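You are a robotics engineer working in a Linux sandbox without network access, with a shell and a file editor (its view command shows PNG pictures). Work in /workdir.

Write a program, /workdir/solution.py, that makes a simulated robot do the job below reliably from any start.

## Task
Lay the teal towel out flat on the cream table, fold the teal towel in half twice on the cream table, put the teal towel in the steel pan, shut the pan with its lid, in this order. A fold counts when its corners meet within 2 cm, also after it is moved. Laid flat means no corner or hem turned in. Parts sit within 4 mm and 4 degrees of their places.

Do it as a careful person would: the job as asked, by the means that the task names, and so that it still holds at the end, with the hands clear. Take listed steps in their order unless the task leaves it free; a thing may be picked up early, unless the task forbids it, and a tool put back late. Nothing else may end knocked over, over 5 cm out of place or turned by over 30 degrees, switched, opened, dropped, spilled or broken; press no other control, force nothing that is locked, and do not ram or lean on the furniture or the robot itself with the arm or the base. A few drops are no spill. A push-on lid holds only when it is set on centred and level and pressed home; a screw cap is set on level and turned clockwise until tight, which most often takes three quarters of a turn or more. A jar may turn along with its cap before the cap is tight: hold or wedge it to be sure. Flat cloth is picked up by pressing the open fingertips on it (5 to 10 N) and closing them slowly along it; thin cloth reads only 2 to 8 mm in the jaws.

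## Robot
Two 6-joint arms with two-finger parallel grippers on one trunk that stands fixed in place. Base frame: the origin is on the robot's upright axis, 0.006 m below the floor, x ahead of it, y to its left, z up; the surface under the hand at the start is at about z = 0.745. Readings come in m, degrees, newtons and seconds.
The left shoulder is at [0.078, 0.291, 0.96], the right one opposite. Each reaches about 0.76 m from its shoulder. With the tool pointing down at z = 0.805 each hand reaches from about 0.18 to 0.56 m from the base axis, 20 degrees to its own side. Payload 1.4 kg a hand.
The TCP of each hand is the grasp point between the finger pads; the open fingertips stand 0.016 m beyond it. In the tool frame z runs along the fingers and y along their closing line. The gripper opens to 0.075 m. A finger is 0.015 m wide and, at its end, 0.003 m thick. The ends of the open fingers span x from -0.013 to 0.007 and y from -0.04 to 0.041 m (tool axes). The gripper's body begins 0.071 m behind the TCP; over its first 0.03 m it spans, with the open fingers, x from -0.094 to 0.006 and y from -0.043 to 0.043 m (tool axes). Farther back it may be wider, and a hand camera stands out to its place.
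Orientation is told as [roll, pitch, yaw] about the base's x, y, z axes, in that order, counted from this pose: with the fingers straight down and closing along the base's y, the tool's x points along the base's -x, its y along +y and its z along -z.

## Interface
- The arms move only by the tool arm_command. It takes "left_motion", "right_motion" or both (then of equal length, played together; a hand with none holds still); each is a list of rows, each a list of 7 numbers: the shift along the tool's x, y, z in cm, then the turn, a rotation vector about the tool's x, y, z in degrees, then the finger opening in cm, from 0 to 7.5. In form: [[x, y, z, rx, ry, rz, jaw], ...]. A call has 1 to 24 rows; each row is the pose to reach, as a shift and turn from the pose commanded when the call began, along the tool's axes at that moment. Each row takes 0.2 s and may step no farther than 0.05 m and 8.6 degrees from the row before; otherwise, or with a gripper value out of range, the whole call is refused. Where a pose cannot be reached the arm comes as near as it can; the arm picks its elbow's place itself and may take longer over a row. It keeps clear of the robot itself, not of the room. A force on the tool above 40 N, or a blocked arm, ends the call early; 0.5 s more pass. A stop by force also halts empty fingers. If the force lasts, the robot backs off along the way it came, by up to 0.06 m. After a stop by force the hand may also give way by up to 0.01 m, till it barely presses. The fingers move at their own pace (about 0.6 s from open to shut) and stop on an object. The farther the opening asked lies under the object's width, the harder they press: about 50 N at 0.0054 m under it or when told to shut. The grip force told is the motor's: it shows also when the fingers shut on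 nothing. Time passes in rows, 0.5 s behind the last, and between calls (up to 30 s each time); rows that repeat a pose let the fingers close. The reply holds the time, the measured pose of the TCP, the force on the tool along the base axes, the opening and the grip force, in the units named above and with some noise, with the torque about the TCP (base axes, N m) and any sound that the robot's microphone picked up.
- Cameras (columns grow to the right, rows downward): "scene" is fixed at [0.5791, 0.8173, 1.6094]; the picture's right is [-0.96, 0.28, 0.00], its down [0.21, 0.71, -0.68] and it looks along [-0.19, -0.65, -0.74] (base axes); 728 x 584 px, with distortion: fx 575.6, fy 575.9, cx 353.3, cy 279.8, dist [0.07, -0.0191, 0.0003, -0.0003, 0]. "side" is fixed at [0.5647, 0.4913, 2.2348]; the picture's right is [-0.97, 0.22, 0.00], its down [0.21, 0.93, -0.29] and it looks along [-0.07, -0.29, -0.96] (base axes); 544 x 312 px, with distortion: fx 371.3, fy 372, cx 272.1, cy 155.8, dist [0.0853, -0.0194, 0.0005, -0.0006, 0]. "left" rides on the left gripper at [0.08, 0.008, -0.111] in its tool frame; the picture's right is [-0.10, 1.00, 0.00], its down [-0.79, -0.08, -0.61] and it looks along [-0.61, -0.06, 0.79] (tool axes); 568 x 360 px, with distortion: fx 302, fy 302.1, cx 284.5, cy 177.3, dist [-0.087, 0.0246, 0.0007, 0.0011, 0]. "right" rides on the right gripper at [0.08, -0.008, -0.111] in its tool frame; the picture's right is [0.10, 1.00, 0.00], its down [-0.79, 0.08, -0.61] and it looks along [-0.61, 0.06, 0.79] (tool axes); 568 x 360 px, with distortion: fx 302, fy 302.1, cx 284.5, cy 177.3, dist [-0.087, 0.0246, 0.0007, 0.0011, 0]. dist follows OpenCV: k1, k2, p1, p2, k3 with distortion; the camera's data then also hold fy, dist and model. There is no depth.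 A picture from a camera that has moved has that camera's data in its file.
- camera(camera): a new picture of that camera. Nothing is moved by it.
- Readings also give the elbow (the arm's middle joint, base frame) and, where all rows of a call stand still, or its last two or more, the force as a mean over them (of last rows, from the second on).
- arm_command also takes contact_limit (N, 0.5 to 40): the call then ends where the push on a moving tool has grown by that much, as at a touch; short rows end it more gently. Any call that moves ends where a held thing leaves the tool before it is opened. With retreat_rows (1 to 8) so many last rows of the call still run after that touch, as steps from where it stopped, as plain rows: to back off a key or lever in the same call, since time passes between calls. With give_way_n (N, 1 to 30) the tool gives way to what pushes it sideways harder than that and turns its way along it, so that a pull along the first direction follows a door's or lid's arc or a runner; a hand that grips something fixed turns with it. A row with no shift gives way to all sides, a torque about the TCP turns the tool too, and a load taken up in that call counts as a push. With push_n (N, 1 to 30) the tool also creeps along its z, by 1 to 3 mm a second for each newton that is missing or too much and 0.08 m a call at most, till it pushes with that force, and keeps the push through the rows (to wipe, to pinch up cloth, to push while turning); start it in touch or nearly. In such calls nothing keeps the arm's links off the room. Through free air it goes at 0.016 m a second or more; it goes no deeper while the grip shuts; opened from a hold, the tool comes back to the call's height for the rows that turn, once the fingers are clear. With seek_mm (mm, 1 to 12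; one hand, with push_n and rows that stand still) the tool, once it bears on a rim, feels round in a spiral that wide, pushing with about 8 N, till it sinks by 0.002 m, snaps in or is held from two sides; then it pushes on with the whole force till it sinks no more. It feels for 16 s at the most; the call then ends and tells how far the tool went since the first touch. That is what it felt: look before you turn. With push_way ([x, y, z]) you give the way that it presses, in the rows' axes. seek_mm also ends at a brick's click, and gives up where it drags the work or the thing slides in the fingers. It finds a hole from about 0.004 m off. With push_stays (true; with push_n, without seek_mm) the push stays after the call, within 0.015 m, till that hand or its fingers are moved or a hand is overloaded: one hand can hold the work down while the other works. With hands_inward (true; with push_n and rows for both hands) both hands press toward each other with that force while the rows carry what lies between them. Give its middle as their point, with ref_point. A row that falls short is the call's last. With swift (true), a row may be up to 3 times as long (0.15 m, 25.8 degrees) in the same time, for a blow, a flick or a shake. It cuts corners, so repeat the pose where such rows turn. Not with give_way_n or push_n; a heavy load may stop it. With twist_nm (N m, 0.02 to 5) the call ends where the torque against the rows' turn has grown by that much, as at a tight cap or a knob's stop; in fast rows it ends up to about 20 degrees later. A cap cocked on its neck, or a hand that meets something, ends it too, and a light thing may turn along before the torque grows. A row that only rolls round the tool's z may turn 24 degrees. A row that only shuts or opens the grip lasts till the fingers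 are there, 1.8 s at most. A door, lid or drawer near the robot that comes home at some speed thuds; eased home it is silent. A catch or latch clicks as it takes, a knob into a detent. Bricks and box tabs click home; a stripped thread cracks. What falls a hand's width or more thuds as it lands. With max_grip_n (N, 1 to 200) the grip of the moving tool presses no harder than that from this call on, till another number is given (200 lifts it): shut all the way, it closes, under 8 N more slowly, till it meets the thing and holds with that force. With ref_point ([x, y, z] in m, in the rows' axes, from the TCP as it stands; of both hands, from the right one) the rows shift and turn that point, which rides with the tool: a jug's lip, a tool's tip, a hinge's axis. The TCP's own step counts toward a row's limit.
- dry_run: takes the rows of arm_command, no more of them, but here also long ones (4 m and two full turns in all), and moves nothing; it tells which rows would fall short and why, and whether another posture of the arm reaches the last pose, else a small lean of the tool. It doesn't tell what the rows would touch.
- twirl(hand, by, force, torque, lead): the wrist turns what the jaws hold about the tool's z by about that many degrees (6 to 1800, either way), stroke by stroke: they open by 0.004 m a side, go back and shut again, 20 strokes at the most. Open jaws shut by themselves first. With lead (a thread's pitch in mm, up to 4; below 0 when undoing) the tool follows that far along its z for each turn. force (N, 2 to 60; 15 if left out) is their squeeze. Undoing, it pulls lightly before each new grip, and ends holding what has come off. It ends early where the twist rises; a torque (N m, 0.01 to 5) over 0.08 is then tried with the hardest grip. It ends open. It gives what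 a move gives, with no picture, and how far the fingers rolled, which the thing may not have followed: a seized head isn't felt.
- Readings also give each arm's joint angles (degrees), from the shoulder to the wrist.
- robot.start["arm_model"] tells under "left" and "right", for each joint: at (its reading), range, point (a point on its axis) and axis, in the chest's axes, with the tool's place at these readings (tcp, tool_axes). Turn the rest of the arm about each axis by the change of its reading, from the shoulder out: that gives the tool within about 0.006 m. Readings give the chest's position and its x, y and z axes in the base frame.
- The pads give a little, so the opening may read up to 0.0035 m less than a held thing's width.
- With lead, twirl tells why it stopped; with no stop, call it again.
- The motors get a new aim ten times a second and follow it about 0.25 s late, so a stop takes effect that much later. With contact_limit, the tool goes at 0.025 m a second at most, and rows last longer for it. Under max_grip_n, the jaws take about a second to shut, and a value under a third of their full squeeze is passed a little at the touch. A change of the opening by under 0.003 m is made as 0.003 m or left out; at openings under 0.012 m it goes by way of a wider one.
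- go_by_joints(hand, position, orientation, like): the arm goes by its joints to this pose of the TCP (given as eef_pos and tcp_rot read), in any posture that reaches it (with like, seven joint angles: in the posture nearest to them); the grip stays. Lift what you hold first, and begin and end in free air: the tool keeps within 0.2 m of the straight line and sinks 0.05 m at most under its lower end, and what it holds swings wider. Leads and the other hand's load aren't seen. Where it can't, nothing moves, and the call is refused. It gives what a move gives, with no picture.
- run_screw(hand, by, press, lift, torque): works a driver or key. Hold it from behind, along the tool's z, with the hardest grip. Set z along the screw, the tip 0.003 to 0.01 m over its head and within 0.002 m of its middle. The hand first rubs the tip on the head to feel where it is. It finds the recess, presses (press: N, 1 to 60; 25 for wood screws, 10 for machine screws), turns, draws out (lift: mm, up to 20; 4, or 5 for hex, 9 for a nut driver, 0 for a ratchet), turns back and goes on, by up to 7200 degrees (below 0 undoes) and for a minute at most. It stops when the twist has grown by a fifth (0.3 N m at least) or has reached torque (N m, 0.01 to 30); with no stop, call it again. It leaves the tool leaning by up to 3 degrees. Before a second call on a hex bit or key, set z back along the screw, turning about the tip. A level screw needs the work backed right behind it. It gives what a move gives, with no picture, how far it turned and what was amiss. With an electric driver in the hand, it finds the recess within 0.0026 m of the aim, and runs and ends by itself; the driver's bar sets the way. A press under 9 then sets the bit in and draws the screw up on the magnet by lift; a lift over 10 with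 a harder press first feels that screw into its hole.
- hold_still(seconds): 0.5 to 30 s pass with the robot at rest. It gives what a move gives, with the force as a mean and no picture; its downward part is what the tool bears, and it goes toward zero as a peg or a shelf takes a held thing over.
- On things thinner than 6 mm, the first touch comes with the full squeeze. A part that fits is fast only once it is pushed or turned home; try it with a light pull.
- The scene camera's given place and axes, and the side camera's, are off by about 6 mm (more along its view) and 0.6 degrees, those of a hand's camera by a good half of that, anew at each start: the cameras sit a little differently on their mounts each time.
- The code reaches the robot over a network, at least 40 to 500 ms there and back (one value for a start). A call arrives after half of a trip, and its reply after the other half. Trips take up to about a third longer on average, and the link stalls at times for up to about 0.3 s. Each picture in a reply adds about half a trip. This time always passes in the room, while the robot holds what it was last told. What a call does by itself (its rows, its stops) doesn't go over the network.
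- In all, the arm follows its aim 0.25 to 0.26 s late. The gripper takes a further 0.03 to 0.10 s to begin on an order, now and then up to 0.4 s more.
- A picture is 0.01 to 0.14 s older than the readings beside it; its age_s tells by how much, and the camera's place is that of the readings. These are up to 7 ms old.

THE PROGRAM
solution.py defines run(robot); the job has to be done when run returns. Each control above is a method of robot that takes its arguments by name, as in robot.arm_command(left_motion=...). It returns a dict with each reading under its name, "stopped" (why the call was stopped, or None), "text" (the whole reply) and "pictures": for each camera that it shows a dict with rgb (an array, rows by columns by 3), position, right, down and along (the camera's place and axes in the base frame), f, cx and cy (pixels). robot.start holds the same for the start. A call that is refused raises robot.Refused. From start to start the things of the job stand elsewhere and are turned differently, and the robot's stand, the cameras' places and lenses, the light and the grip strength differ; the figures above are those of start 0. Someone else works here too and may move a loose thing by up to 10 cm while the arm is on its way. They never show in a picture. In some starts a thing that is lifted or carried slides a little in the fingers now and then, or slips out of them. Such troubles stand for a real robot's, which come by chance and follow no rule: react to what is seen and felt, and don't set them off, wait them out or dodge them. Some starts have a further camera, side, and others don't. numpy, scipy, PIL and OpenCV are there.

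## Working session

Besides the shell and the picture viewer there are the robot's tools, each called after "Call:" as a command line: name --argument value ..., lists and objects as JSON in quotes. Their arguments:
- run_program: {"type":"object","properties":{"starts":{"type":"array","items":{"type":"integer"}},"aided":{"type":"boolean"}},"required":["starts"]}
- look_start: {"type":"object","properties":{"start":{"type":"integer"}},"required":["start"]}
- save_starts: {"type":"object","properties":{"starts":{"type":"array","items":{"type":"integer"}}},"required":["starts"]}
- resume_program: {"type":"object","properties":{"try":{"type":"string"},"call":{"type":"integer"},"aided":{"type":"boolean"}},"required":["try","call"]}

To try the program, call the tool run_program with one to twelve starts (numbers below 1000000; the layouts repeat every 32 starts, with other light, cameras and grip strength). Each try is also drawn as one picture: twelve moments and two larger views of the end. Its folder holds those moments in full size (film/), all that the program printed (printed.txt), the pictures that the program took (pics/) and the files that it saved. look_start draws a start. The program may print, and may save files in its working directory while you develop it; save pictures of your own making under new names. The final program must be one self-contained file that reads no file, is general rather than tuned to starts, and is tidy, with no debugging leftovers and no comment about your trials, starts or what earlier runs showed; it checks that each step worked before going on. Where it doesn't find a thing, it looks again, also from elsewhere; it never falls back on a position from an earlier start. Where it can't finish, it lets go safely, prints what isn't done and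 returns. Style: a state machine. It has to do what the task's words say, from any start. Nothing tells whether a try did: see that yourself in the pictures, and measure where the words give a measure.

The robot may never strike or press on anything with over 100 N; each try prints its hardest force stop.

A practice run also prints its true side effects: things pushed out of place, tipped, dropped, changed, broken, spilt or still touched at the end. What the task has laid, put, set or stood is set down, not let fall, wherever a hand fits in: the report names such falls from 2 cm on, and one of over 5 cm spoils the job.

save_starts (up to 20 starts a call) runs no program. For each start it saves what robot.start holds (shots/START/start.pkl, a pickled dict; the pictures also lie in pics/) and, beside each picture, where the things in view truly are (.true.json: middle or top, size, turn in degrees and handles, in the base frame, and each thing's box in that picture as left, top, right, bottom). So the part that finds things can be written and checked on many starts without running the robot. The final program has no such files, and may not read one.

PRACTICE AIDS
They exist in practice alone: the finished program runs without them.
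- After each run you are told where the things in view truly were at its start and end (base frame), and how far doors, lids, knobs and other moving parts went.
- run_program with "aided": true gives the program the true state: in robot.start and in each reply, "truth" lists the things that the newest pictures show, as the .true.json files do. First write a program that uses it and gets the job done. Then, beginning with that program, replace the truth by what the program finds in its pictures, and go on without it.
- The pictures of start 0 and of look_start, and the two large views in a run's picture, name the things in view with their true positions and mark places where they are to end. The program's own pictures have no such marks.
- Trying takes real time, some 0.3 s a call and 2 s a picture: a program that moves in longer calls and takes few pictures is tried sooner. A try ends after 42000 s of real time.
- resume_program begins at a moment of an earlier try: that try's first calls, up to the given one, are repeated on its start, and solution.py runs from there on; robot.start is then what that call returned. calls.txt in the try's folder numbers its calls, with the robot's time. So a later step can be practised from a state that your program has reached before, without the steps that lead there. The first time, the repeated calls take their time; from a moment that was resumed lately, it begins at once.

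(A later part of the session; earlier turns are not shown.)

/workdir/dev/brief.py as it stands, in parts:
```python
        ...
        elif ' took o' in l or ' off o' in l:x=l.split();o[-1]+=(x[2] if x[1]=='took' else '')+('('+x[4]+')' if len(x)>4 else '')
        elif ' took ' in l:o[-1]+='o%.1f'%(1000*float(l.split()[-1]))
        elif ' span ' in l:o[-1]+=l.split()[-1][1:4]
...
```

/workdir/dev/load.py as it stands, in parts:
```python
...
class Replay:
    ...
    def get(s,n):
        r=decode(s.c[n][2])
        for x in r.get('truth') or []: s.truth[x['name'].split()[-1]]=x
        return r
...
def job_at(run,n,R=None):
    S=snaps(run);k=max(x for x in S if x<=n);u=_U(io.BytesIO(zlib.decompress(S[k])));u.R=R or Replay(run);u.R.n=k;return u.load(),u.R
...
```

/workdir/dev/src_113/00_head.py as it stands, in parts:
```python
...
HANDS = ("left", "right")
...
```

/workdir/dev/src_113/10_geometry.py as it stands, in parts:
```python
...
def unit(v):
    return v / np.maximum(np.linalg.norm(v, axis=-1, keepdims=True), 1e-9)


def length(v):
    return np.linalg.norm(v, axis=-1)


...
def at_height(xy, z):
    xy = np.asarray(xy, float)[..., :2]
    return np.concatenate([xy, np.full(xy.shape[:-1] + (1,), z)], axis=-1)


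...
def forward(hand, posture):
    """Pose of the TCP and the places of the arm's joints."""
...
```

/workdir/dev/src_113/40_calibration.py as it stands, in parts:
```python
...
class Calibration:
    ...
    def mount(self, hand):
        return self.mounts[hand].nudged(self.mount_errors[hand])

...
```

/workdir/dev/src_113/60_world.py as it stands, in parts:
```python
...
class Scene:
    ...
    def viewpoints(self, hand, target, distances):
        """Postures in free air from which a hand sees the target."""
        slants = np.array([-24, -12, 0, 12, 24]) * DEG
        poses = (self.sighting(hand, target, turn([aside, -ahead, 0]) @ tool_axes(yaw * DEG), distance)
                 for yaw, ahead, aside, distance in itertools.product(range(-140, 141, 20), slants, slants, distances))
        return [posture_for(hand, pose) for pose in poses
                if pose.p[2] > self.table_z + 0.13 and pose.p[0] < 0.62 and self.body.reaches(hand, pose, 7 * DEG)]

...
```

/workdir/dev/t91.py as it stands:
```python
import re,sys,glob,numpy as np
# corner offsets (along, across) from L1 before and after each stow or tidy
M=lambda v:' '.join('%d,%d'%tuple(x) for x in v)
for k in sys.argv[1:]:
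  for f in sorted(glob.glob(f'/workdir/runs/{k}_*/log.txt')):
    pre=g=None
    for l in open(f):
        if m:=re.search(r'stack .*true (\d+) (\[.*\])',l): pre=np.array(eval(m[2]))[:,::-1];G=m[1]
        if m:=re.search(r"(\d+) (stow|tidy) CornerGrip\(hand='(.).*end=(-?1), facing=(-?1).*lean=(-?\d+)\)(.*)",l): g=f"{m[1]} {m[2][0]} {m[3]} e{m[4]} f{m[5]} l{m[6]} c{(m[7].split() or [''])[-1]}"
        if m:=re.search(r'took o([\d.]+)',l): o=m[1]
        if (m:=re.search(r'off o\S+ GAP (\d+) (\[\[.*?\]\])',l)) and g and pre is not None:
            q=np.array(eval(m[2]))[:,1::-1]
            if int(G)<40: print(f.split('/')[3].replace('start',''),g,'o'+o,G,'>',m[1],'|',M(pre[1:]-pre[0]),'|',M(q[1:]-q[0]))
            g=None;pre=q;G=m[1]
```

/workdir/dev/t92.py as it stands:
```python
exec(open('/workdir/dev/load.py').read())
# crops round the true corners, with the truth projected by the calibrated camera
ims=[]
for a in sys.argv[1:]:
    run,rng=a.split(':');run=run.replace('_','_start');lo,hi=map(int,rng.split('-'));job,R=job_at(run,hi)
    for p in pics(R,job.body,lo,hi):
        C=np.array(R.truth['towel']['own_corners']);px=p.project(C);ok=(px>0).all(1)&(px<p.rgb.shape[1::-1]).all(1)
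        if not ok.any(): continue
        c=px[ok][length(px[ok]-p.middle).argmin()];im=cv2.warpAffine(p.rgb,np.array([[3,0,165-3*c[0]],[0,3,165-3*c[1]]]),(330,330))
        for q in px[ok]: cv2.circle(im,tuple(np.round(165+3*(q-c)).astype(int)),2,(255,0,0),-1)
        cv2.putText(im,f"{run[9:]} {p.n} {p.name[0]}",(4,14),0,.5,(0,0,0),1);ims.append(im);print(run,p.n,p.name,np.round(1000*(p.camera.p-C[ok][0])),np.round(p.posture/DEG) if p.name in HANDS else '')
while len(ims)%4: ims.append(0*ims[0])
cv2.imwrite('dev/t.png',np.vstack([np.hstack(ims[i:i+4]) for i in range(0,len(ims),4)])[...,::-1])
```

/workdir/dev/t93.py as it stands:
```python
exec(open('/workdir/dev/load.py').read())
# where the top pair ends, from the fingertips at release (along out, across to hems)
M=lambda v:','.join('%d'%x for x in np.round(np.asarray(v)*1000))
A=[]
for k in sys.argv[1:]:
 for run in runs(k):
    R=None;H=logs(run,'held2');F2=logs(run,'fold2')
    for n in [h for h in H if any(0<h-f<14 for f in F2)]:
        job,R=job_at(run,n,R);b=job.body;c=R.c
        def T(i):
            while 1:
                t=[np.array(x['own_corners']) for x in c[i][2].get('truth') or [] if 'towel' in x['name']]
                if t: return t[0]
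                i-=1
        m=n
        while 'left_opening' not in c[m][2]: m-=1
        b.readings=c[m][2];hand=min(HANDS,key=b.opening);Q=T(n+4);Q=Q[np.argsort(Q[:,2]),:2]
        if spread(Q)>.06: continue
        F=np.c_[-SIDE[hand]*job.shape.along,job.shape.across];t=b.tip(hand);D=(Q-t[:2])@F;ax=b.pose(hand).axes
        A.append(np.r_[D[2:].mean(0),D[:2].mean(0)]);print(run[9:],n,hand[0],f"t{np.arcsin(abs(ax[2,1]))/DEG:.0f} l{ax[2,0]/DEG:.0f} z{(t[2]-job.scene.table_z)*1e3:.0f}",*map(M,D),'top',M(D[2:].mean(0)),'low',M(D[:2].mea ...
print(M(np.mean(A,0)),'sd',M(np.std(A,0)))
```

```bash
cd /workdir && sed -i "s/elif ' took ' in l:o\[-1\]+='o%.1f'%(1000\*float(l.split()\[-1\]))/elif ' took ' in l:o[-1]+='o%.1f'%(1000*float(l.split()[3]))+'J'*('False' in l)/" dev/brief.py; python3 dev/brief.py 115 | cut -c1-900; python3 dev/t91.py 115 | cut -c5-120; cat runs/115_start73/log.txt | head -5 | cut -c1-400
```

```text
73: cal !1:travel KeyError: 'lid'
78: cal cs cs I(0.26) G t t S.50 flap L@153.38 I(0.95) sm I(1.0) F1@181 I(5,-6) F2@217<5,2>o4.0<3,6>d[1,0] I(9) cf<15n5l4c0/9> tidyo12.0(10)(11) I(11) cf<16n4l7c0/11> tidyo14.8(8)(8) I(8) cf<8n3l0c0/8> stow@327 drag !329:plan_drag I(8) cf<14n0l1c0/8> stow@349 drag !351:plan_drag I(8) cf<13n1l3c0/8> stow@371 drag !373:plan_drag cs I(8) G t t S.51 flap L@485.39 I(1.0) F1@504 I(7,6) F2@540<2,5>o4.0<13,No>d[0,-3] I(18) cf<19n8l10c0/18> tidyo12.0(16)(16) I(16) cf<12n7l-c0/16> stow@610 drag !612:plan_drag I(16) cf<13n6l-c0/16> stow@629 drag !631:plan_drag I(16) cf<14n6l-c0/16> stow@648 drag !650:plan_drag cs I(16) G t t S.41 h t S.45 h t S.48 flap L@851 !852:guide cs I(0.33)
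79: cal cs !44:guide cs cs I(0.27) G t t S !149:tighten cs I(0.29) G t t S.51 flap L@275.38 I(1.0) F1@291 I(-2,5) F2@326<11,5>o4.2<2,1>d[1,-4] I(13) cf<18n3l5c0/13> tidyo6.0(11)(15) I(15) cf<17n3l5c0/15> tidyo7.5(16)(19) I(19) cf<19n5l2c0/19> tidyo9.0(14)(17) I(17) cf<16n6l1c0/17> stow@470 drag(17) I(17) cf<20n4l1c0/17> I(17) G t t S.45 h t S.49 flap L@671.38 I(0.98) sm I(1.0) F1@697 I(7,7) F2@734<11,7>o4.2Jo4.5<3,8>d[1,0] I(16)
80: cal cs cs I(0.25) G t t S !118:guide cs I(0.46) G t S.51 flap L@205.38 I(1.0) F1@222 I(11,5) F2@257<0,6>o3.7Jo4.1<2,13>d[1,-2] I(17) cf<18n2l11c0/17> tidyo10.0(18)(14) I(14) cf<16n2l8c0/14> tidyo12.9(13)(14) I(14) cf<14n8l6c0/14> stow@377 drag(15) I(15) cf<13n3l6c0/15> stow@401o16.6(12)(18) cp(18)<18n3l-c0/18> fetch_lid fetch_lid shut_pan@456 check_lid [-1, 2, 42] 0.0 tilt 0 GAP 18
81: cal cs cs I(0.26) G t t S.40 h t S.48 flap L@184.35 I(1.0) F1@199 I(3,5) F2@234<2,5>o4.1<1,7>d[4,-3] I(13) cf<19n1l6c0/13> tidyo13.3(17)(13) I(13) cf<15n5l2c0/13> tidyo13.3(19)(15) I(15) cf<22n1l2c0/15> tidyo15.1(15)(18) I(18) cf<16n3l4c0/18> stow@380 drag(18) I(18) cf<15n3l4c0/18> stow@404o10.4(13)(32) cp(32)<32n1l-c0/32> I(32) G t t t S.40 h t S.39 h t S.46 flap L@665.38 I(1.0) F1@682 I(6,7) F2@717<1,14> unf L@749.37 I(1.0) hem L@788.36 I(1.0) F1@803 I(9,8) F2@838<1,8>o4.0<2,9>d[4,2] I(15) cf<19n4l11c0/15> tidyo8.6(13)(16) I(16) cf<17n10l5c0/16> tidyo10.1(14)(23) I(23) cf<20n11l12c0/23> tidyo9.2(16)(22) I(22) cf<23n17l12c0/22> I(22)
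82: cal cs cs I(0.27) G t t S.52 flap L@151.39 I(1.0) F1@168 I(5,-7) F2@203<7,7>o4.2Jo4.4<5,No>d[5,-3] I(16) cf<17n5l3c0/16> tidyo9.0(11)(18) I(18) cf<6n6l-c0/18> stow@287o12.2(9)(29) cp(29)<34n18l-c0/29> I(29) G t t t t S.42 h t S.51 flap L@549.39 I(1.0) F1@566 I(7,-3) F2@602<5,8>o4.2<4,No>d[5,-2] I(12) cf<10n0l1c0/12> stow@644o11.5(10)(13) cp(13)<14n3l-c0/13> fetch_lid !694:grasp free_lid fetch_lid fetch_lid shut_pan@719 check_lid [-1, -2, 42] 0.0 tilt 0 GAP 13
83: cal cs cs I(0.26) G t t S.51 flap L@174.37 I(0.98) sm I(1.0) F1@200 I(3,2) F2@236<3,5>o4.2<1,No>d[2,-4] I(14) cf<16n1l-c0/14> tidyo11.2(13)(12) I(12) cf<12n4l-c0/12> stow@299 drag(10) I(10) cf<14n6l8c0/10> tidyo15.0(14)(14) I(14) cf<18n6l5c0/14> tidyo14.7(9)(13) I(13) cf<12n4l5c0/13> stow@391o19.2(18)(12) cp(12)<13n6l-c0/12> fetch_lid fetch_lid shut_pan@447 check_lid [1, 1, 42] 0.0 tilt 0 GAP 12
84: cal cs !42:guide cs !59:guide cs !76:guide cs cs I(0.26) G t t S.51 flap L@229.37 I(0.91) sm I(0.98) hem L@316.40 I(0.98) sm I(1.0) F1@348 I(-14,9) F2@385<8,8>o4.2<11,1>d[6,-6] I(23) cf<14n4l2c0/23> tidyo11.9(22)(23) I(23) cf<15n15l2c0/23> tidyo14.2(23)(26) I(26) G t t S.49 flap L@575.40 I(0.99) F1@595 I(-7,9) F2@631<1,11>o3.9<4,3>d[5,-3] I(17) cf<16n0l1c0/17> tidyo11.2(22)(18) I(18) cf<13n1l1c0/18> stow@707 drag(18) I(18) cf<18n0l3c0/18> tidyo12.2(20)(18) I(18) cf<22n12l1c0/18> tidyo12.4(23)(19) I(19) cf<18n12l7c0/19> stow@796o12.4(16)(15) cp(15)<18n2l-c0/15> fetch_lid fetch_lid shut_pan@853 check_lid [2, 2, 42] 0.0 tilt 0 GAP 16
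85: cal cs cs cs cs cs cs !112:guide cs cs cs cs cs cs cs cs cs cs cs cs cs cs cs cs cs !369:guide cs cs cs cs cs cs cs cs cs cs cs cs cs cs cs cs cs cs cs cs cs cs cs cs cs cs cs cs cs cs cs cs cs cs cs cs cs cs cs cs cs cs cs cs cs cs cs cs
86: cal cs cs I(0.27) G t t S.49 flap L@149.36 I(1.0) F1@166 I(-10,3) F2@201<10,3>o4.4Jo4.6<4,7>d[-1,-2] I(17) cf<21n1l6c0/17> tidyo5.9(13)(16) I(16) cf<17n1l10c0/16> tidyo6.8(8)(17) I(17) cf<18n7l8c0/17> tidyo6.3(8)(15) I(15) cf<16n6l8c0/15> stow@364o7.8(9) !383:stow I(12) cf<10n4l6c0/12> stow@405o6.7(8) !426:stow I(11) cf<9n0l5c0/11> stow@448o8.6(10) !468:stow cs I(12) G t !496:guide cs I(0.24) G t t S.51 flap L@609.38 I(1.0) F1@627 I(5,7) F2@662<1,7>o4.4Jo4.6Jo4.7<2,7>d[0,1] I(17) cf<20n2l10c0/17> tidyo8.2(18)(18) I(18) cf<14n2l16c0/18> tidyo9.3(17)(20) I(20) cf<15n1l12c0/20> stow@803o8.7(15) !822:stow I(19) cf<14n2l16c0/19> tidyo9.5(18)(19) I(19) cf<12n3l12c0/19> stow@878o11.4(16)(26) cp(26)<8n1l-c0/26> fetch_lid fetch_lid shut_pan@934 check_lid [1, 0, 42] 0.0 tilt 0 GAP 26
87: cal cs cs I(0.26) G t t S.51 flap L@153.36 I(0.91) sm I(0.99) hem L@204 !205:guide cs I(0.33) G t t S.52 flap L@318.38 I(1.0) F1@335 I(6,1) F2@371<1,0>o4.2<8,9>d[2,0] I(19) cf<24n11l7c0/19> tidyo12.0(24)(22) I(22) cf<24n19l7c0/22> tidyo11.5(19)(20) I(20) cf<25n18l3c0/20> tidyo12.3(23)(23) I(23) cf<23n18l3c0/23> I(23) G t t t S.50 flap L@657.38 I(0.99) sm I(1.0) F1@683 I(9,4) F2@719<10,7>o4.0<1,12>d[3,0] I(14) cf<17n4l10c0/14> tidyo9.0(19)(17) I(17) cf<14n5l9c0/17> tidyo10.0(19)(16) I(16) cf<15n1l11c0/16> stow@827 drag(16) I(16) cf<14n5l12c0/16> stow@851o14.5(23)(17) cp(17)<18n6l-c0/17> fetch_lid fetch_lid shut_pan@906 check_lid [-2, 1, 42] 0.0 tilt 0 GAP 17
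89: cal cs cs I(0.25) G t t t !132:grip_pose cs I(0.38) G t t t !226:grip_pose cs I(0.3) G t t t !326:grip_pose cs I(0.33) G t t S.48 flap !422:grip_pose cs I(0.37) G t !470:corner cs I(0.57) G t t S.49 flap L@598.34 I(0.96) sm I(1.0) F1@621 !634:grip_pose cs I(0,0) G t !682:grip_pose cs I(0.4)
78 261 t l e-1 f1 l0 c o12.0 9 > 11 | 0,4 0,1 -8,3 | -2,3 -5,7 -9,6
78 292 t l e-1 f1 l0 c o14.8 11 > 8 | -2,2 -5,6 -9,5 | 2,0 0,3 -5,2
78 581 t l e-1 f1 l0 c o12.0 18 > 16 | 0,8 0,6 -11,-6 | 1,6 5,2 -3,-8
79 371 t l e-1 f1 l0 c o6.0 13 > 15 | 0,-2 5,3 -6,-1 | -4,0 8,4 -7,4
79 404 t l e-1 f1 l0 c o7.5 15 > 19 | -4,0 8,4 -7,4 | 1,-3 11,-1 -8,4
79 435 t l e-1 f1 l0 c o9.0 19 > 17 | 2,-2 11,0 -7,4 | 0,0 10,2 -6,6
80 314 t l e-1 f1 l0 c o10.0 17 > 14 | 4,12 6,10 -11,5 | 5,9 6,8 -8,6
80 345 t l e-1 f1 l0 c o12.9 14 > 14 | 4,10 5,9 -9,6 | 6,7 6,6 -8,8
80 403 s r e-1 f-1 l-15 c18 o16.6 15 > 18 | 6,6 7,5 -8,7 | 7,3 8,-1 -8,6
81 279 t l e-1 f1 l0 c o13.3 13 > 13 | 2,4 1,1 -8,-4 | 7,-4 6,-9 -5,-11
81 314 t l e-1 f1 l0 c o13.3 13 > 15 | 8,-2 7,-8 -3,-10 | 8,-2 5,-5 -5,-9
81 345 t l e-1 f1 l0 c o15.1 15 > 18 | 8,-2 5,-5 -5,-9 | 9,-4 11,-14 -5,-9
81 406 s r e-1 f1 l-10 c40 o10.4 18 > 32 | 10,-4 12,-13 -3,-9 | 3,-2 1,-21 -25,-18
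81 883 t l e-1 f1 l0 c o8.6 15 > 16 | 0,10 -1,10 -11,0 | 6,2 11,-4 3,-14
81 914 t l e-1 f1 l0 c o10.1 16 > 23 | 6,2 11,-4 4,-14 | 2,11 9,-4 -2,-11
81 946 t l e-1 f1 l0 c o9.2 23 > 22 | 2,12 10,-3 -1,-11 | 2,12 9,-7 -3,-9
82 259 t r e1 f1 l0 c o9.0 16 > 18 | 4,-7 16,-2 0,-9 | 9,-12 17,-6 9,-14
82 289 s r e1 f1 l0 c20 o12.2 18 > 29 | 8,-12 16,-7 8,-14 | 15,-15 19,-13 14,-25
82 646 s r e1 f1 l0 c20 o11.5 12 > 13 | 2,-3 5,3 -5,-4 | 2,-3 4,7 -1,-5
83 272 t l e-1 f1 l0 c o11.2 14 > 12 | 2,4 2,5 -12,1 | -1,4 -4,11 -10,4
83 320 t l e-1 f1 l0 c o15.0 10 > 14 | 0,4 -2,9 -9,3 | -9,6 0,2 -12,7
83 355 t l e-1 f1 l0 c o14.7 14 > 13 | -10,6 0,3 -13,6 | 9,-2 10,-3 -3,1
83 393 s r e-1 f-1 l-10 c10 o19.2 13 > 12 | 8,-2 10,-2 -3,1 | 11,-2 12,-2 1,3
84 430 t l e-1 f1 l0 c o11.9 23 > 23 | 8,-11 3,-10 -3,-23 | -3,-5 -5,-8 -8,-22
84 461 t l e-1 f1 l0 c o14.2 23 > 26 | -2,-6 -4,-9 -7,-23 | 0,-7 1,-14 -1,-26
84 676 t l e-1 f1 l0 c o11.2 17 > 18 | 6,-6 7,1 -6,-10 | 0,-3 4,1 -8,-11
84 734 t l e-1 f1 l0 c o12.2 18 > 18 | 0,-4 4,1 -8,-13 | -2,-2 2,3 -7,-13
84 765 t l e-1 f1 l0 c o12.4 18 > 19 | -2,-2 2,3 -7,-13 | -3,0 -1,6 -8,-11
84 798 s r e-1 f-1 l-15 c20 o12.4 19 > 15 | -4,0 -2,6 -9,-12 | -2,-5 0,4 -10,-8
86 261 t r e1 f1 l0 c o5.9 17 > 16 | 2,2 17,3 0,4 | -3,4 8,8 -8,11
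86 296 t r e1 f1 l0 c o6.8 16 > 17 | -4,4 7,8 -9,11 | 0,3 10,8 -6,13
86 330 t r e1 f1 l0 c o6.3 17 > 15 | 0,2 11,7 -5,12 | -2,3 8,8 -6,13
86 735 t r e1 f1 l0 c o8.2 17 > 18 | 2,4 14,6 -1,-2 | 0,8 12,12 1,1
86 769 t r e1 f1 l5 c o9.3 18 > 20 | 0,8 12,13 1,1 | 3,9 15,12 3,4
86 844 t r e1 f1 l5 c o9.5 19 > 19 | 2,8 8,16 -1,7 | 7,4 15,11 5,5
86 880 s r e1 f1 l5 c26 o11.4 19 > 26 | 7,4 15,12 5,5 | 9,10 13,23 7,15
87 416 t l e-1 f1 l0 c o12.0 19 > 22 | 0,6 3,-2 -16,-5 | -1,7 9,-12 -8,-14
87 448 t l e-1 f1 l0 c o11.5 22 > 20 | 0,8 9,-12 -8,-13 | 4,2 10,-15 -6,-15
87 480 t l e-1 f1 l0 c o12.3 20 > 23 | 4,2 10,-15 -6,-15 | 3,5 12,-16 -3,-17
87 764 t l e-1 f1 l0 c o9.0 14 > 17 | 0,10 5,9 -5,0 | -2,10 11,5 -4,-2
87 796 t l e-1 f1 l0 c o10.0 17 > 16 | -2,10 11,6 -4,-2 | -1,11 12,4 -3,-3
87 853 s r e-1 f-1 l-5 c5 o14.5 16 > 17 | -2,10 11,4 -3,-3 | -1,10 13,6 -4,4
0 t0 CALIBRATE 
   FAILED at 1 travel:1064 < clear_view:1121 < search:1207 < calibrate:1226 < calibrate:2165
CALIBRATE: an arm was held up on its way
1 t1 RECOVER 
Traceback (most recent call last):
```

```bash
cd /workdir && python3 dev/t93.py 115; python3 dev/t99.py 115 | cut -c5-; python3 dev/t92.py 115_84:421-430 115_86:911-916 | wc -l; grep -h " 430 stacks" runs/115_start84/log.txt
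```

```text
78 245 l t31 l-0 z24 16,42 15,46 16,43 7,45 top 12,44 low 16,44
78 564 l t36 l-0 z23 18,40 18,48 18,46 7,34 top 13,40 low 18,44
79 355 l t29 l-3 z26 17,43 16,41 21,46 10,42 top 16,44 low 16,42
79 777 l t29 l-2 z24 16,40 15,47 25,46 11,39 top 18,42 low 16,43
80 298 l t34 l-3 z24 16,38 19,50 21,48 5,43 top 13,45 low 18,44
81 263 l t40 l-3 z26 18,41 21,45 19,42 11,37 top 15,39 low 20,43
81 867 l t35 l-3 z24 20,31 21,40 20,41 9,31 top 15,36 low 21,36
82 241 r t41 l-0 z26 9,48 12,41 24,45 9,39 top 17,42 low 11,45
82 626 r t39 l-2 z27 10,43 12,40 15,46 5,39 top 10,43 low 11,42
83 260 l t40 l-3 z25 17,39 19,42 19,43 5,40 top 12,41 low 18,41
84 414 l t40 l-3 z23 9,53 15,42 11,43 5,30 top 8,37 low 12,48
84 660 l t40 l-3 z26 11,45 17,39 18,46 5,35 top 12,41 low 14,42
86 243 r t25 l-8 z27 14,39 15,42 30,43 13,43 top 22,43 low 15,41
86 717 r t24 l-8 z27 13,38 16,43 28,44 12,36 top 20,40 low 14,40
87 400 l t29 l-3 z27 16,44 15,50 19,42 1,39 top 10,41 low 16,47
87 748 l t30 l-3 z23 14,36 15,45 20,44 9,36 top 15,40 low 15,40
14,41,16,43 sd 4,2,3,3
78 234 l top3  s14 z-1 F5 s-25 z5 F9 far 0,0 near -12,-34 z 5,34 o 4.0 4.0 3.8 3.6 
78 557 l top1  s12 z-1 F4 s-25 z5 F8 far 0,0 near -16,-22 z 3,19 o 4.4 4.0 4.0 4.0 
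79 344 l top1  s10 z-2 F4 s-27 z3 F10 far 0,0 near -20,-19 z 10,16 o 4.5 4.2 4.2 4.2 
79 753 l top1  s9 z-2 F3 s-2 z-2 F0 far 0,0 near -3,-3 z 2,8 o 4.2 4.2 50.4 4.5 
79 766 l top2  s10 z-2 F2 s-27 z0 F8 far 0,0 near -18,-22 z 12,18 o 4.5 4.5 4.5 4.5 
80 275 l top-1  s9 z-2 F4 s-1 z-1 F0 far 0,0 near -2,-2 z 2,7 o 4.1 3.7 50.0 4.1 
80 287 l top0  s11 z-2 F4 s-28 z1 F9 far 0,0 near -19,-17 z 5,10 o 4.1 4.1 4.1 4.1 
81 252 l top0  s13 z-1 F4 s-21 z2 F12 far 0,0 near -15,-21 z 8,27 o 5.8 4.1 4.1 4.1 
81 856 l top-0  s13 z-1 F4 s-24 z4 F9 far 0,0 near -22,-21 z 13,19 o 4.1 4.0 3.8 3.4 
82 221 r top-3  s6 z-3 F4 s-3 z-3 F0 far 0,0 near -1,-2 z 1,5 o 4.4 4.2 50.4 4.4 
82 234 r top-3  s5 z-3 F3 s-29 z-1 F10 far 0,0 near -22,-12 z 0,13 o 4.6 4.4 4.4 4.4 
82 619 r top-5  s8 z-3 F5 s-33 z2 F10 far 0,0 near -21,-21 z 1,7 o 4.4 4.2 4.2 4.2 
83 253 l top-1  s11 z-1 F4 s-24 z4 F11 far 0,0 near -13,-14 z 3,10 o 4.6 4.2 4.2 3.8 
84 403 l top-5  s8 z-3 F5 s-22 z-0 F11 far 0,1 near -15,-12 z 1,22 o 6.2 4.2 4.0 4.0 
84 649 l top-4  s9 z-3 F3 s-19 z-1 F9 far 0,0 near -12,-8 z 1,12 o 6.7 3.9 3.9 4.0 
86 220 r top0  s13 z1 F6 s6 z1 F-0 far 0,0 near 0,-1 z 4,9 o 4.6 4.4 50.3 4.6 
86 232 r top1  s9 z1 F4 s-28 z2 F8 far 0,0 near -14,-23 z 3,19 o 4.4 4.6 4.6 4.6 
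86 681 r top2  s10 z1 F5 s-3 z3 F1 far 0,0 near -4,-3 z 3,8 o 4.4 4.4 50.3 
86 694 r top4  s15 z1 F5 s-2 z2 F0 far 0,0 near -4,-4 z 3,7 o 4.6 4.6 49.6 4.7 
86 706 r top7  s18 z1 F3 s-19 z3 F6 far 0,0 near -19,-19 z 3,12 o 4.7 4.7 4.6 4.7 
87 389 l top2  s11 z-3 F4 s-29 z2 F8 far 0,0 near -20,-23 z 10,15 o 4.0 4.2 4.0 3.9 
87 737 l top1  s10 z-3 F3 s-30 z2 F11 far 0,0 near -19,-21 z 5,9 o 3.9 4.0 4.0 4.2 
7
     430 stacks [13, 12, 13] [1, 4, 4] [129, 129, 129]
```

View /workdir/dev/t.png

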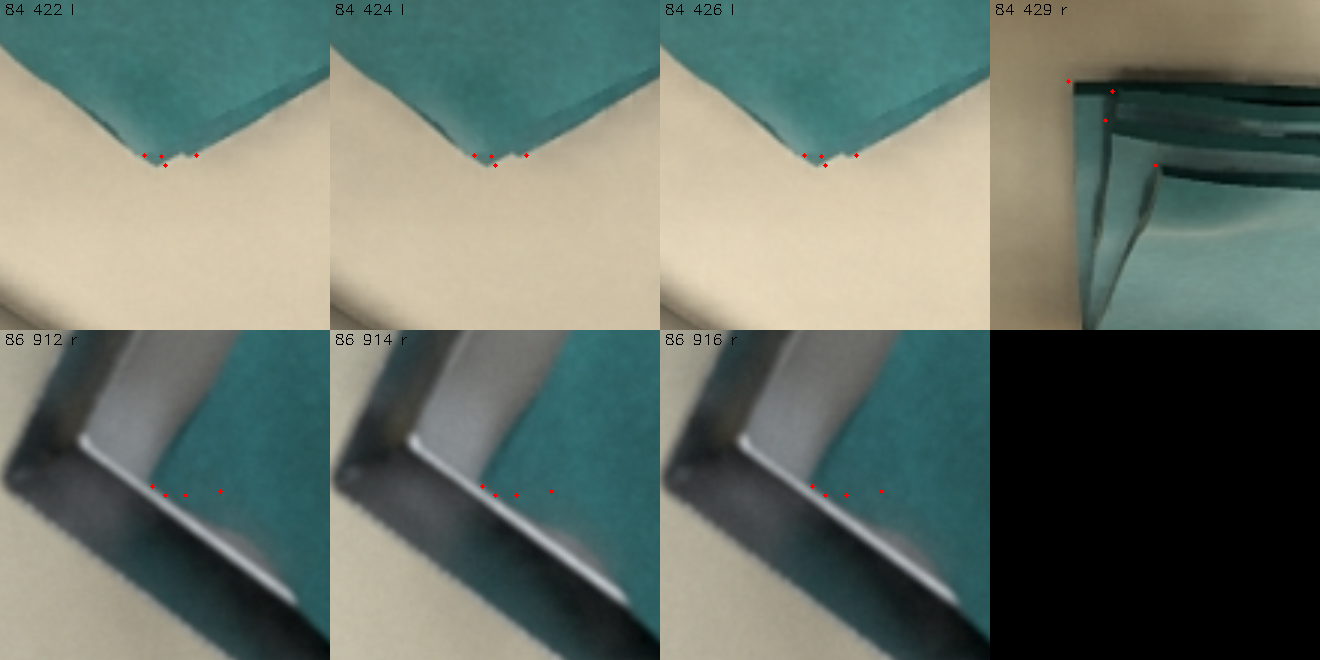

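```bash
cd /workdir && sed -n '/POSTURE_LOW/,+3p' src/10_geometry.py | head -12; sed -n '/^HAND_BALLS/,/^$/p' src/*.py; cat > dev/t101.py <<'E'
exec(open('/workdir/dev/load.py').read())
for run,n in (('115_start84',430),('115_start86',916)):
    job,R=job_at(run,n);R.get(n-4 if n==430 else n);C=np.array(R.truth['towel']['own_corners']).mean(0);t=at_height(C,job.scene.table_z);print(run,C)
    for h in HANDS:
        o=job.scene.viewpoints(h,t,(.29,.3625));s=np.array([unit((forward(h,q)[0]@job.body.calibration.mount(h)).p-t)[:2] for q in o]);print(h,len(o),s[np.argsort(length(s))[:4]] if len(o) else '')
job.scene.table_z=.74
for x in np.arange(.3,.72,.05):
    print(round(x,2),*['%3d'%len(job.scene.viewpoints('right',np.array([x,y,.74]),(.29,.3625))) for y in np.arange(-.3,.21,.1)])
E
python3 dev/t101.py
```

```text
POSTURE_LOW = np.array([-140, -60, 33, -88, -80, -118]) * DEG
POSTURE_HIGH = np.array([140, 110, 168, 88, 80, 118]) * DEG
# Balls (x, y, z, radius) that fill the hand, in the tool's axes.
HAND_BALLS = np.array([
    return min(np.min(posture - POSTURE_LOW), np.min(POSTURE_HIGH - posture))


def arm_balls(hand, posture):
HAND_BALLS = np.array([
    [-0.006, 0, -0.005, 0.016], [-0.018, 0, -0.035, 0.028], [-0.025, 0, -0.075, 0.036],
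    [-0.063, 0, -0.080, 0.036], [-0.044, 0.045, -0.078, 0.028], [-0.044, -0.045, -0.078, 0.028],
    [-0.044, 0, -0.120, 0.036], [-0.044, 0, -0.166, 0.042], [0.005, 0, -0.125, 0.016],
    [0.040, 0, -0.120, 0.016], [0.082, 0, -0.115, 0.026]])
FINGER = np.array([[0.009, -0.003, 0.018], [0.009, 0.006, 0.018], [-0.015, -0.003, 0.018], [-0.075, -0.003, -0.06],
                   [-0.004, -0.003, -0.072], [-0.004, 0.029, -0.072], [-0.004, 0.033, -0.055], [-0.075, 0.033, -0.06]])
PALM = np.array([[-0.094, -0.065, -0.101], [0.002, 0.065, -0.059]])
DECK = np.array([[-0.08, -0.452, 0.80], [0.162, 0.452, 0.88]])
MAST = np.array([[-0.03, -0.03, 0.88], [0.03, 0.03, 1.45]])

115_start84 [0.463 0.127 0.743]
left 216 [[ 0.026  0.083]
 [ 0.026  0.083]
 [-0.1    0.008]
 [-0.1    0.008]]
right 74 [[-0.282  0.025]
 [-0.282  0.025]
 [ 0.019 -0.291]
 [ 0.019 -0.291]]
115_start86 [ 0.672 -0.297  0.757]
left 0 
right 54 [[-0.242 -0.074]
 [-0.23  -0.278]
 [-0.37   0.108]
 [-0.37   0.108]]
0.3 254 258 233 190 135  76
0.35 236 240 219 187 130  67
0.4 243 228 210 167 110  54
0.45 213 212 185 142  88  38
0.5 193 184 154 109  65  24
0.55 148 149 123  81  43  17
0.6 120 105  78  51  26   5
0.65  76  69  48  27   9   1
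0.7  37  33  21  10   2   0
```

```bash
cd /workdir && sed -i 's/A.append(np.r_\[D\[2:\].mean(0),D\[:2\].mean(0)\]);print(/A.append(np.r_[D[2:].mean(0),D[:2].mean(0)]);HH=np.array(eval(re.search(rf" {n} held2 o\\S+ (.*)",open(f"runs\/{run}\/log.txt").read())[1])).mean(0);print("o%.1f"%(b.opening(hand)*1e3),HH,/' dev/t93.py; python3 dev/t93.py 110 113 115 | sed -E 's/ z[0-9]+ .* top/ top/' | sort | cut -c1-80
```

```text
12,42,16,42 sd 5,3,6,4
o2.5 [44. -2. -7.] 56 234 l t17 l-10 top 1,45 low 10,38
o3.4 [ 39.5   2.5 -10. ] 43 303 l t6 l-10 top 3,43 low 4,47
o3.4 [37.  4.  9.] 81 867 l t35 l-3 top 15,36 low 21,36
o3.4 [38.   2.5  4. ] 76 623 l t39 l-3 top 11,41 low 19,43
o3.5 [38.5 -2.5 10.5] 64 242 l t39 l-3 top 11,39 low 8,47
o3.6 [ 39.    6.5 -15. ] 75 624 l t14 l-14 top 5,43 low 8,46
o3.6 [40.5  5.5  6. ] 78 245 l t31 l-0 top 12,44 low 16,44
o3.7 [28.5 -8.   9. ] 75 294 l t19 l-8 top 4,41 low 19,40
o3.7 [37.5 -2.5  7. ] 62 593 l t29 l-3 top 7,41 low 8,41
o3.7 [44.  0.  5.] 62 245 l t30 l-2 top 5,47 low 12,38
o3.8 [37.5 -4.   7. ] 83 260 l t40 l-3 top 12,41 low 18,41
o3.8 [38.5  1.   9.5] 66 236 l t29 l-3 top 16,40 low 23,36
o3.8 [38.5 -1.5  8. ] 69 322 l t20 l-0 top 10,41 low 19,41
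o3.8 [39.  2. -9.] 43 586 l t12 l-10 top 6,40 low 6,37
o3.8 [42.5  4.5  7. ] 66 506 l t31 l-0 top 13,45 low 24,40
o3.8 [43. -5.  7.] 68 239 l t41 l-1 top 7,44 low 23,46
o3.9 [38.5  1.   9.5] 60 282 l t28 l-4 top 17,38 low 28,36
o3.9 [39.5 -2.5  5.5] 87 400 l t29 l-3 top 10,41 low 16,47
o3.9 [41.5  2.5 -2. ] 71 678 l t19 l-8 top 7,44 low 18,43
o4.0 [34.   1.5  3. ] 84 414 l t40 l-3 top 8,37 low 12,48
o4.0 [35.5 -4.  13. ] 56 563 l t12 l-4 top 18,46 low 13,45
o4.0 [37.5 -4.   9. ] 78 564 l t36 l-0 top 13,40 low 18,44
o4.0 [39. -5.  8.] 84 660 l t40 l-3 top 12,41 low 14,42
o4.0 [40.5 -7.5 10. ] 59 257 l t40 l-3 top 12,44 low 11,45
o4.0 [41.   3.5  2.5] 57 326 l t40 l-3 top 8,43 low 16,33
o4.0 [41.5  2.5  6. ] 76 361 l t40 l-2 top 14,40 low 27,46
o4.0 [42.5  5.   3. ] 67 749 l t40 l-2 top 7,47 low 32,43
o4.1 [37.   1.   9.5] 81 263 l t40 l-3 top 15,39 low 20,43
o4.1 [41.  -8.   9.5] 80 298 l t34 l-3 top 13,45 low 18,44
o4.2 [34.5 -8.5 12.5] 61 293 l t35 l-3 top 11,43 low 19,35
o4.2 [41.   5.5  3.5] 82 626 r t39 l-2 top 10,43 low 11,42
o4.2 [41.  2.  8.] 87 748 l t30 l-3 top 15,40 low 15,40
o4.2 [41.5  0.  12.5] 79 355 l t29 l-3 top 16,44 low 16,42
o4.2 [43.5  4.   8.5] 63 245 l t29 l-3 top 15,46 low 12,44
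o4.3 [45.  6.  8.] 70 307 l t36 l0 top 14,47 low 25,48
o4.4 [36.5  4.  12.5] 82 241 r t41 l-0 top 17,42 low 11,45
o4.4 [41.   5.5  8.5] 65 415 l t19 l-3 top 17,42 low 25,45
o4.5 [36.5 -1.   5. ] 77 252 r t36 l-0 top 14,39 low 19,39
o4.5 [40. -2.  4.] 58 399 r t30 l-2 top 14,42 low 13,41
o4.5 [40.5 -4.5 11.5] 79 777 l t29 l-2 top 18,42 low 16,43
o4.6 [42.5  0.  10.5] 86 243 r t25 l-8 top 22,43 low 15,41
o4.7 [37.  2. 10.] 86 717 r t24 l-8 top 20,40 low 14,40
```

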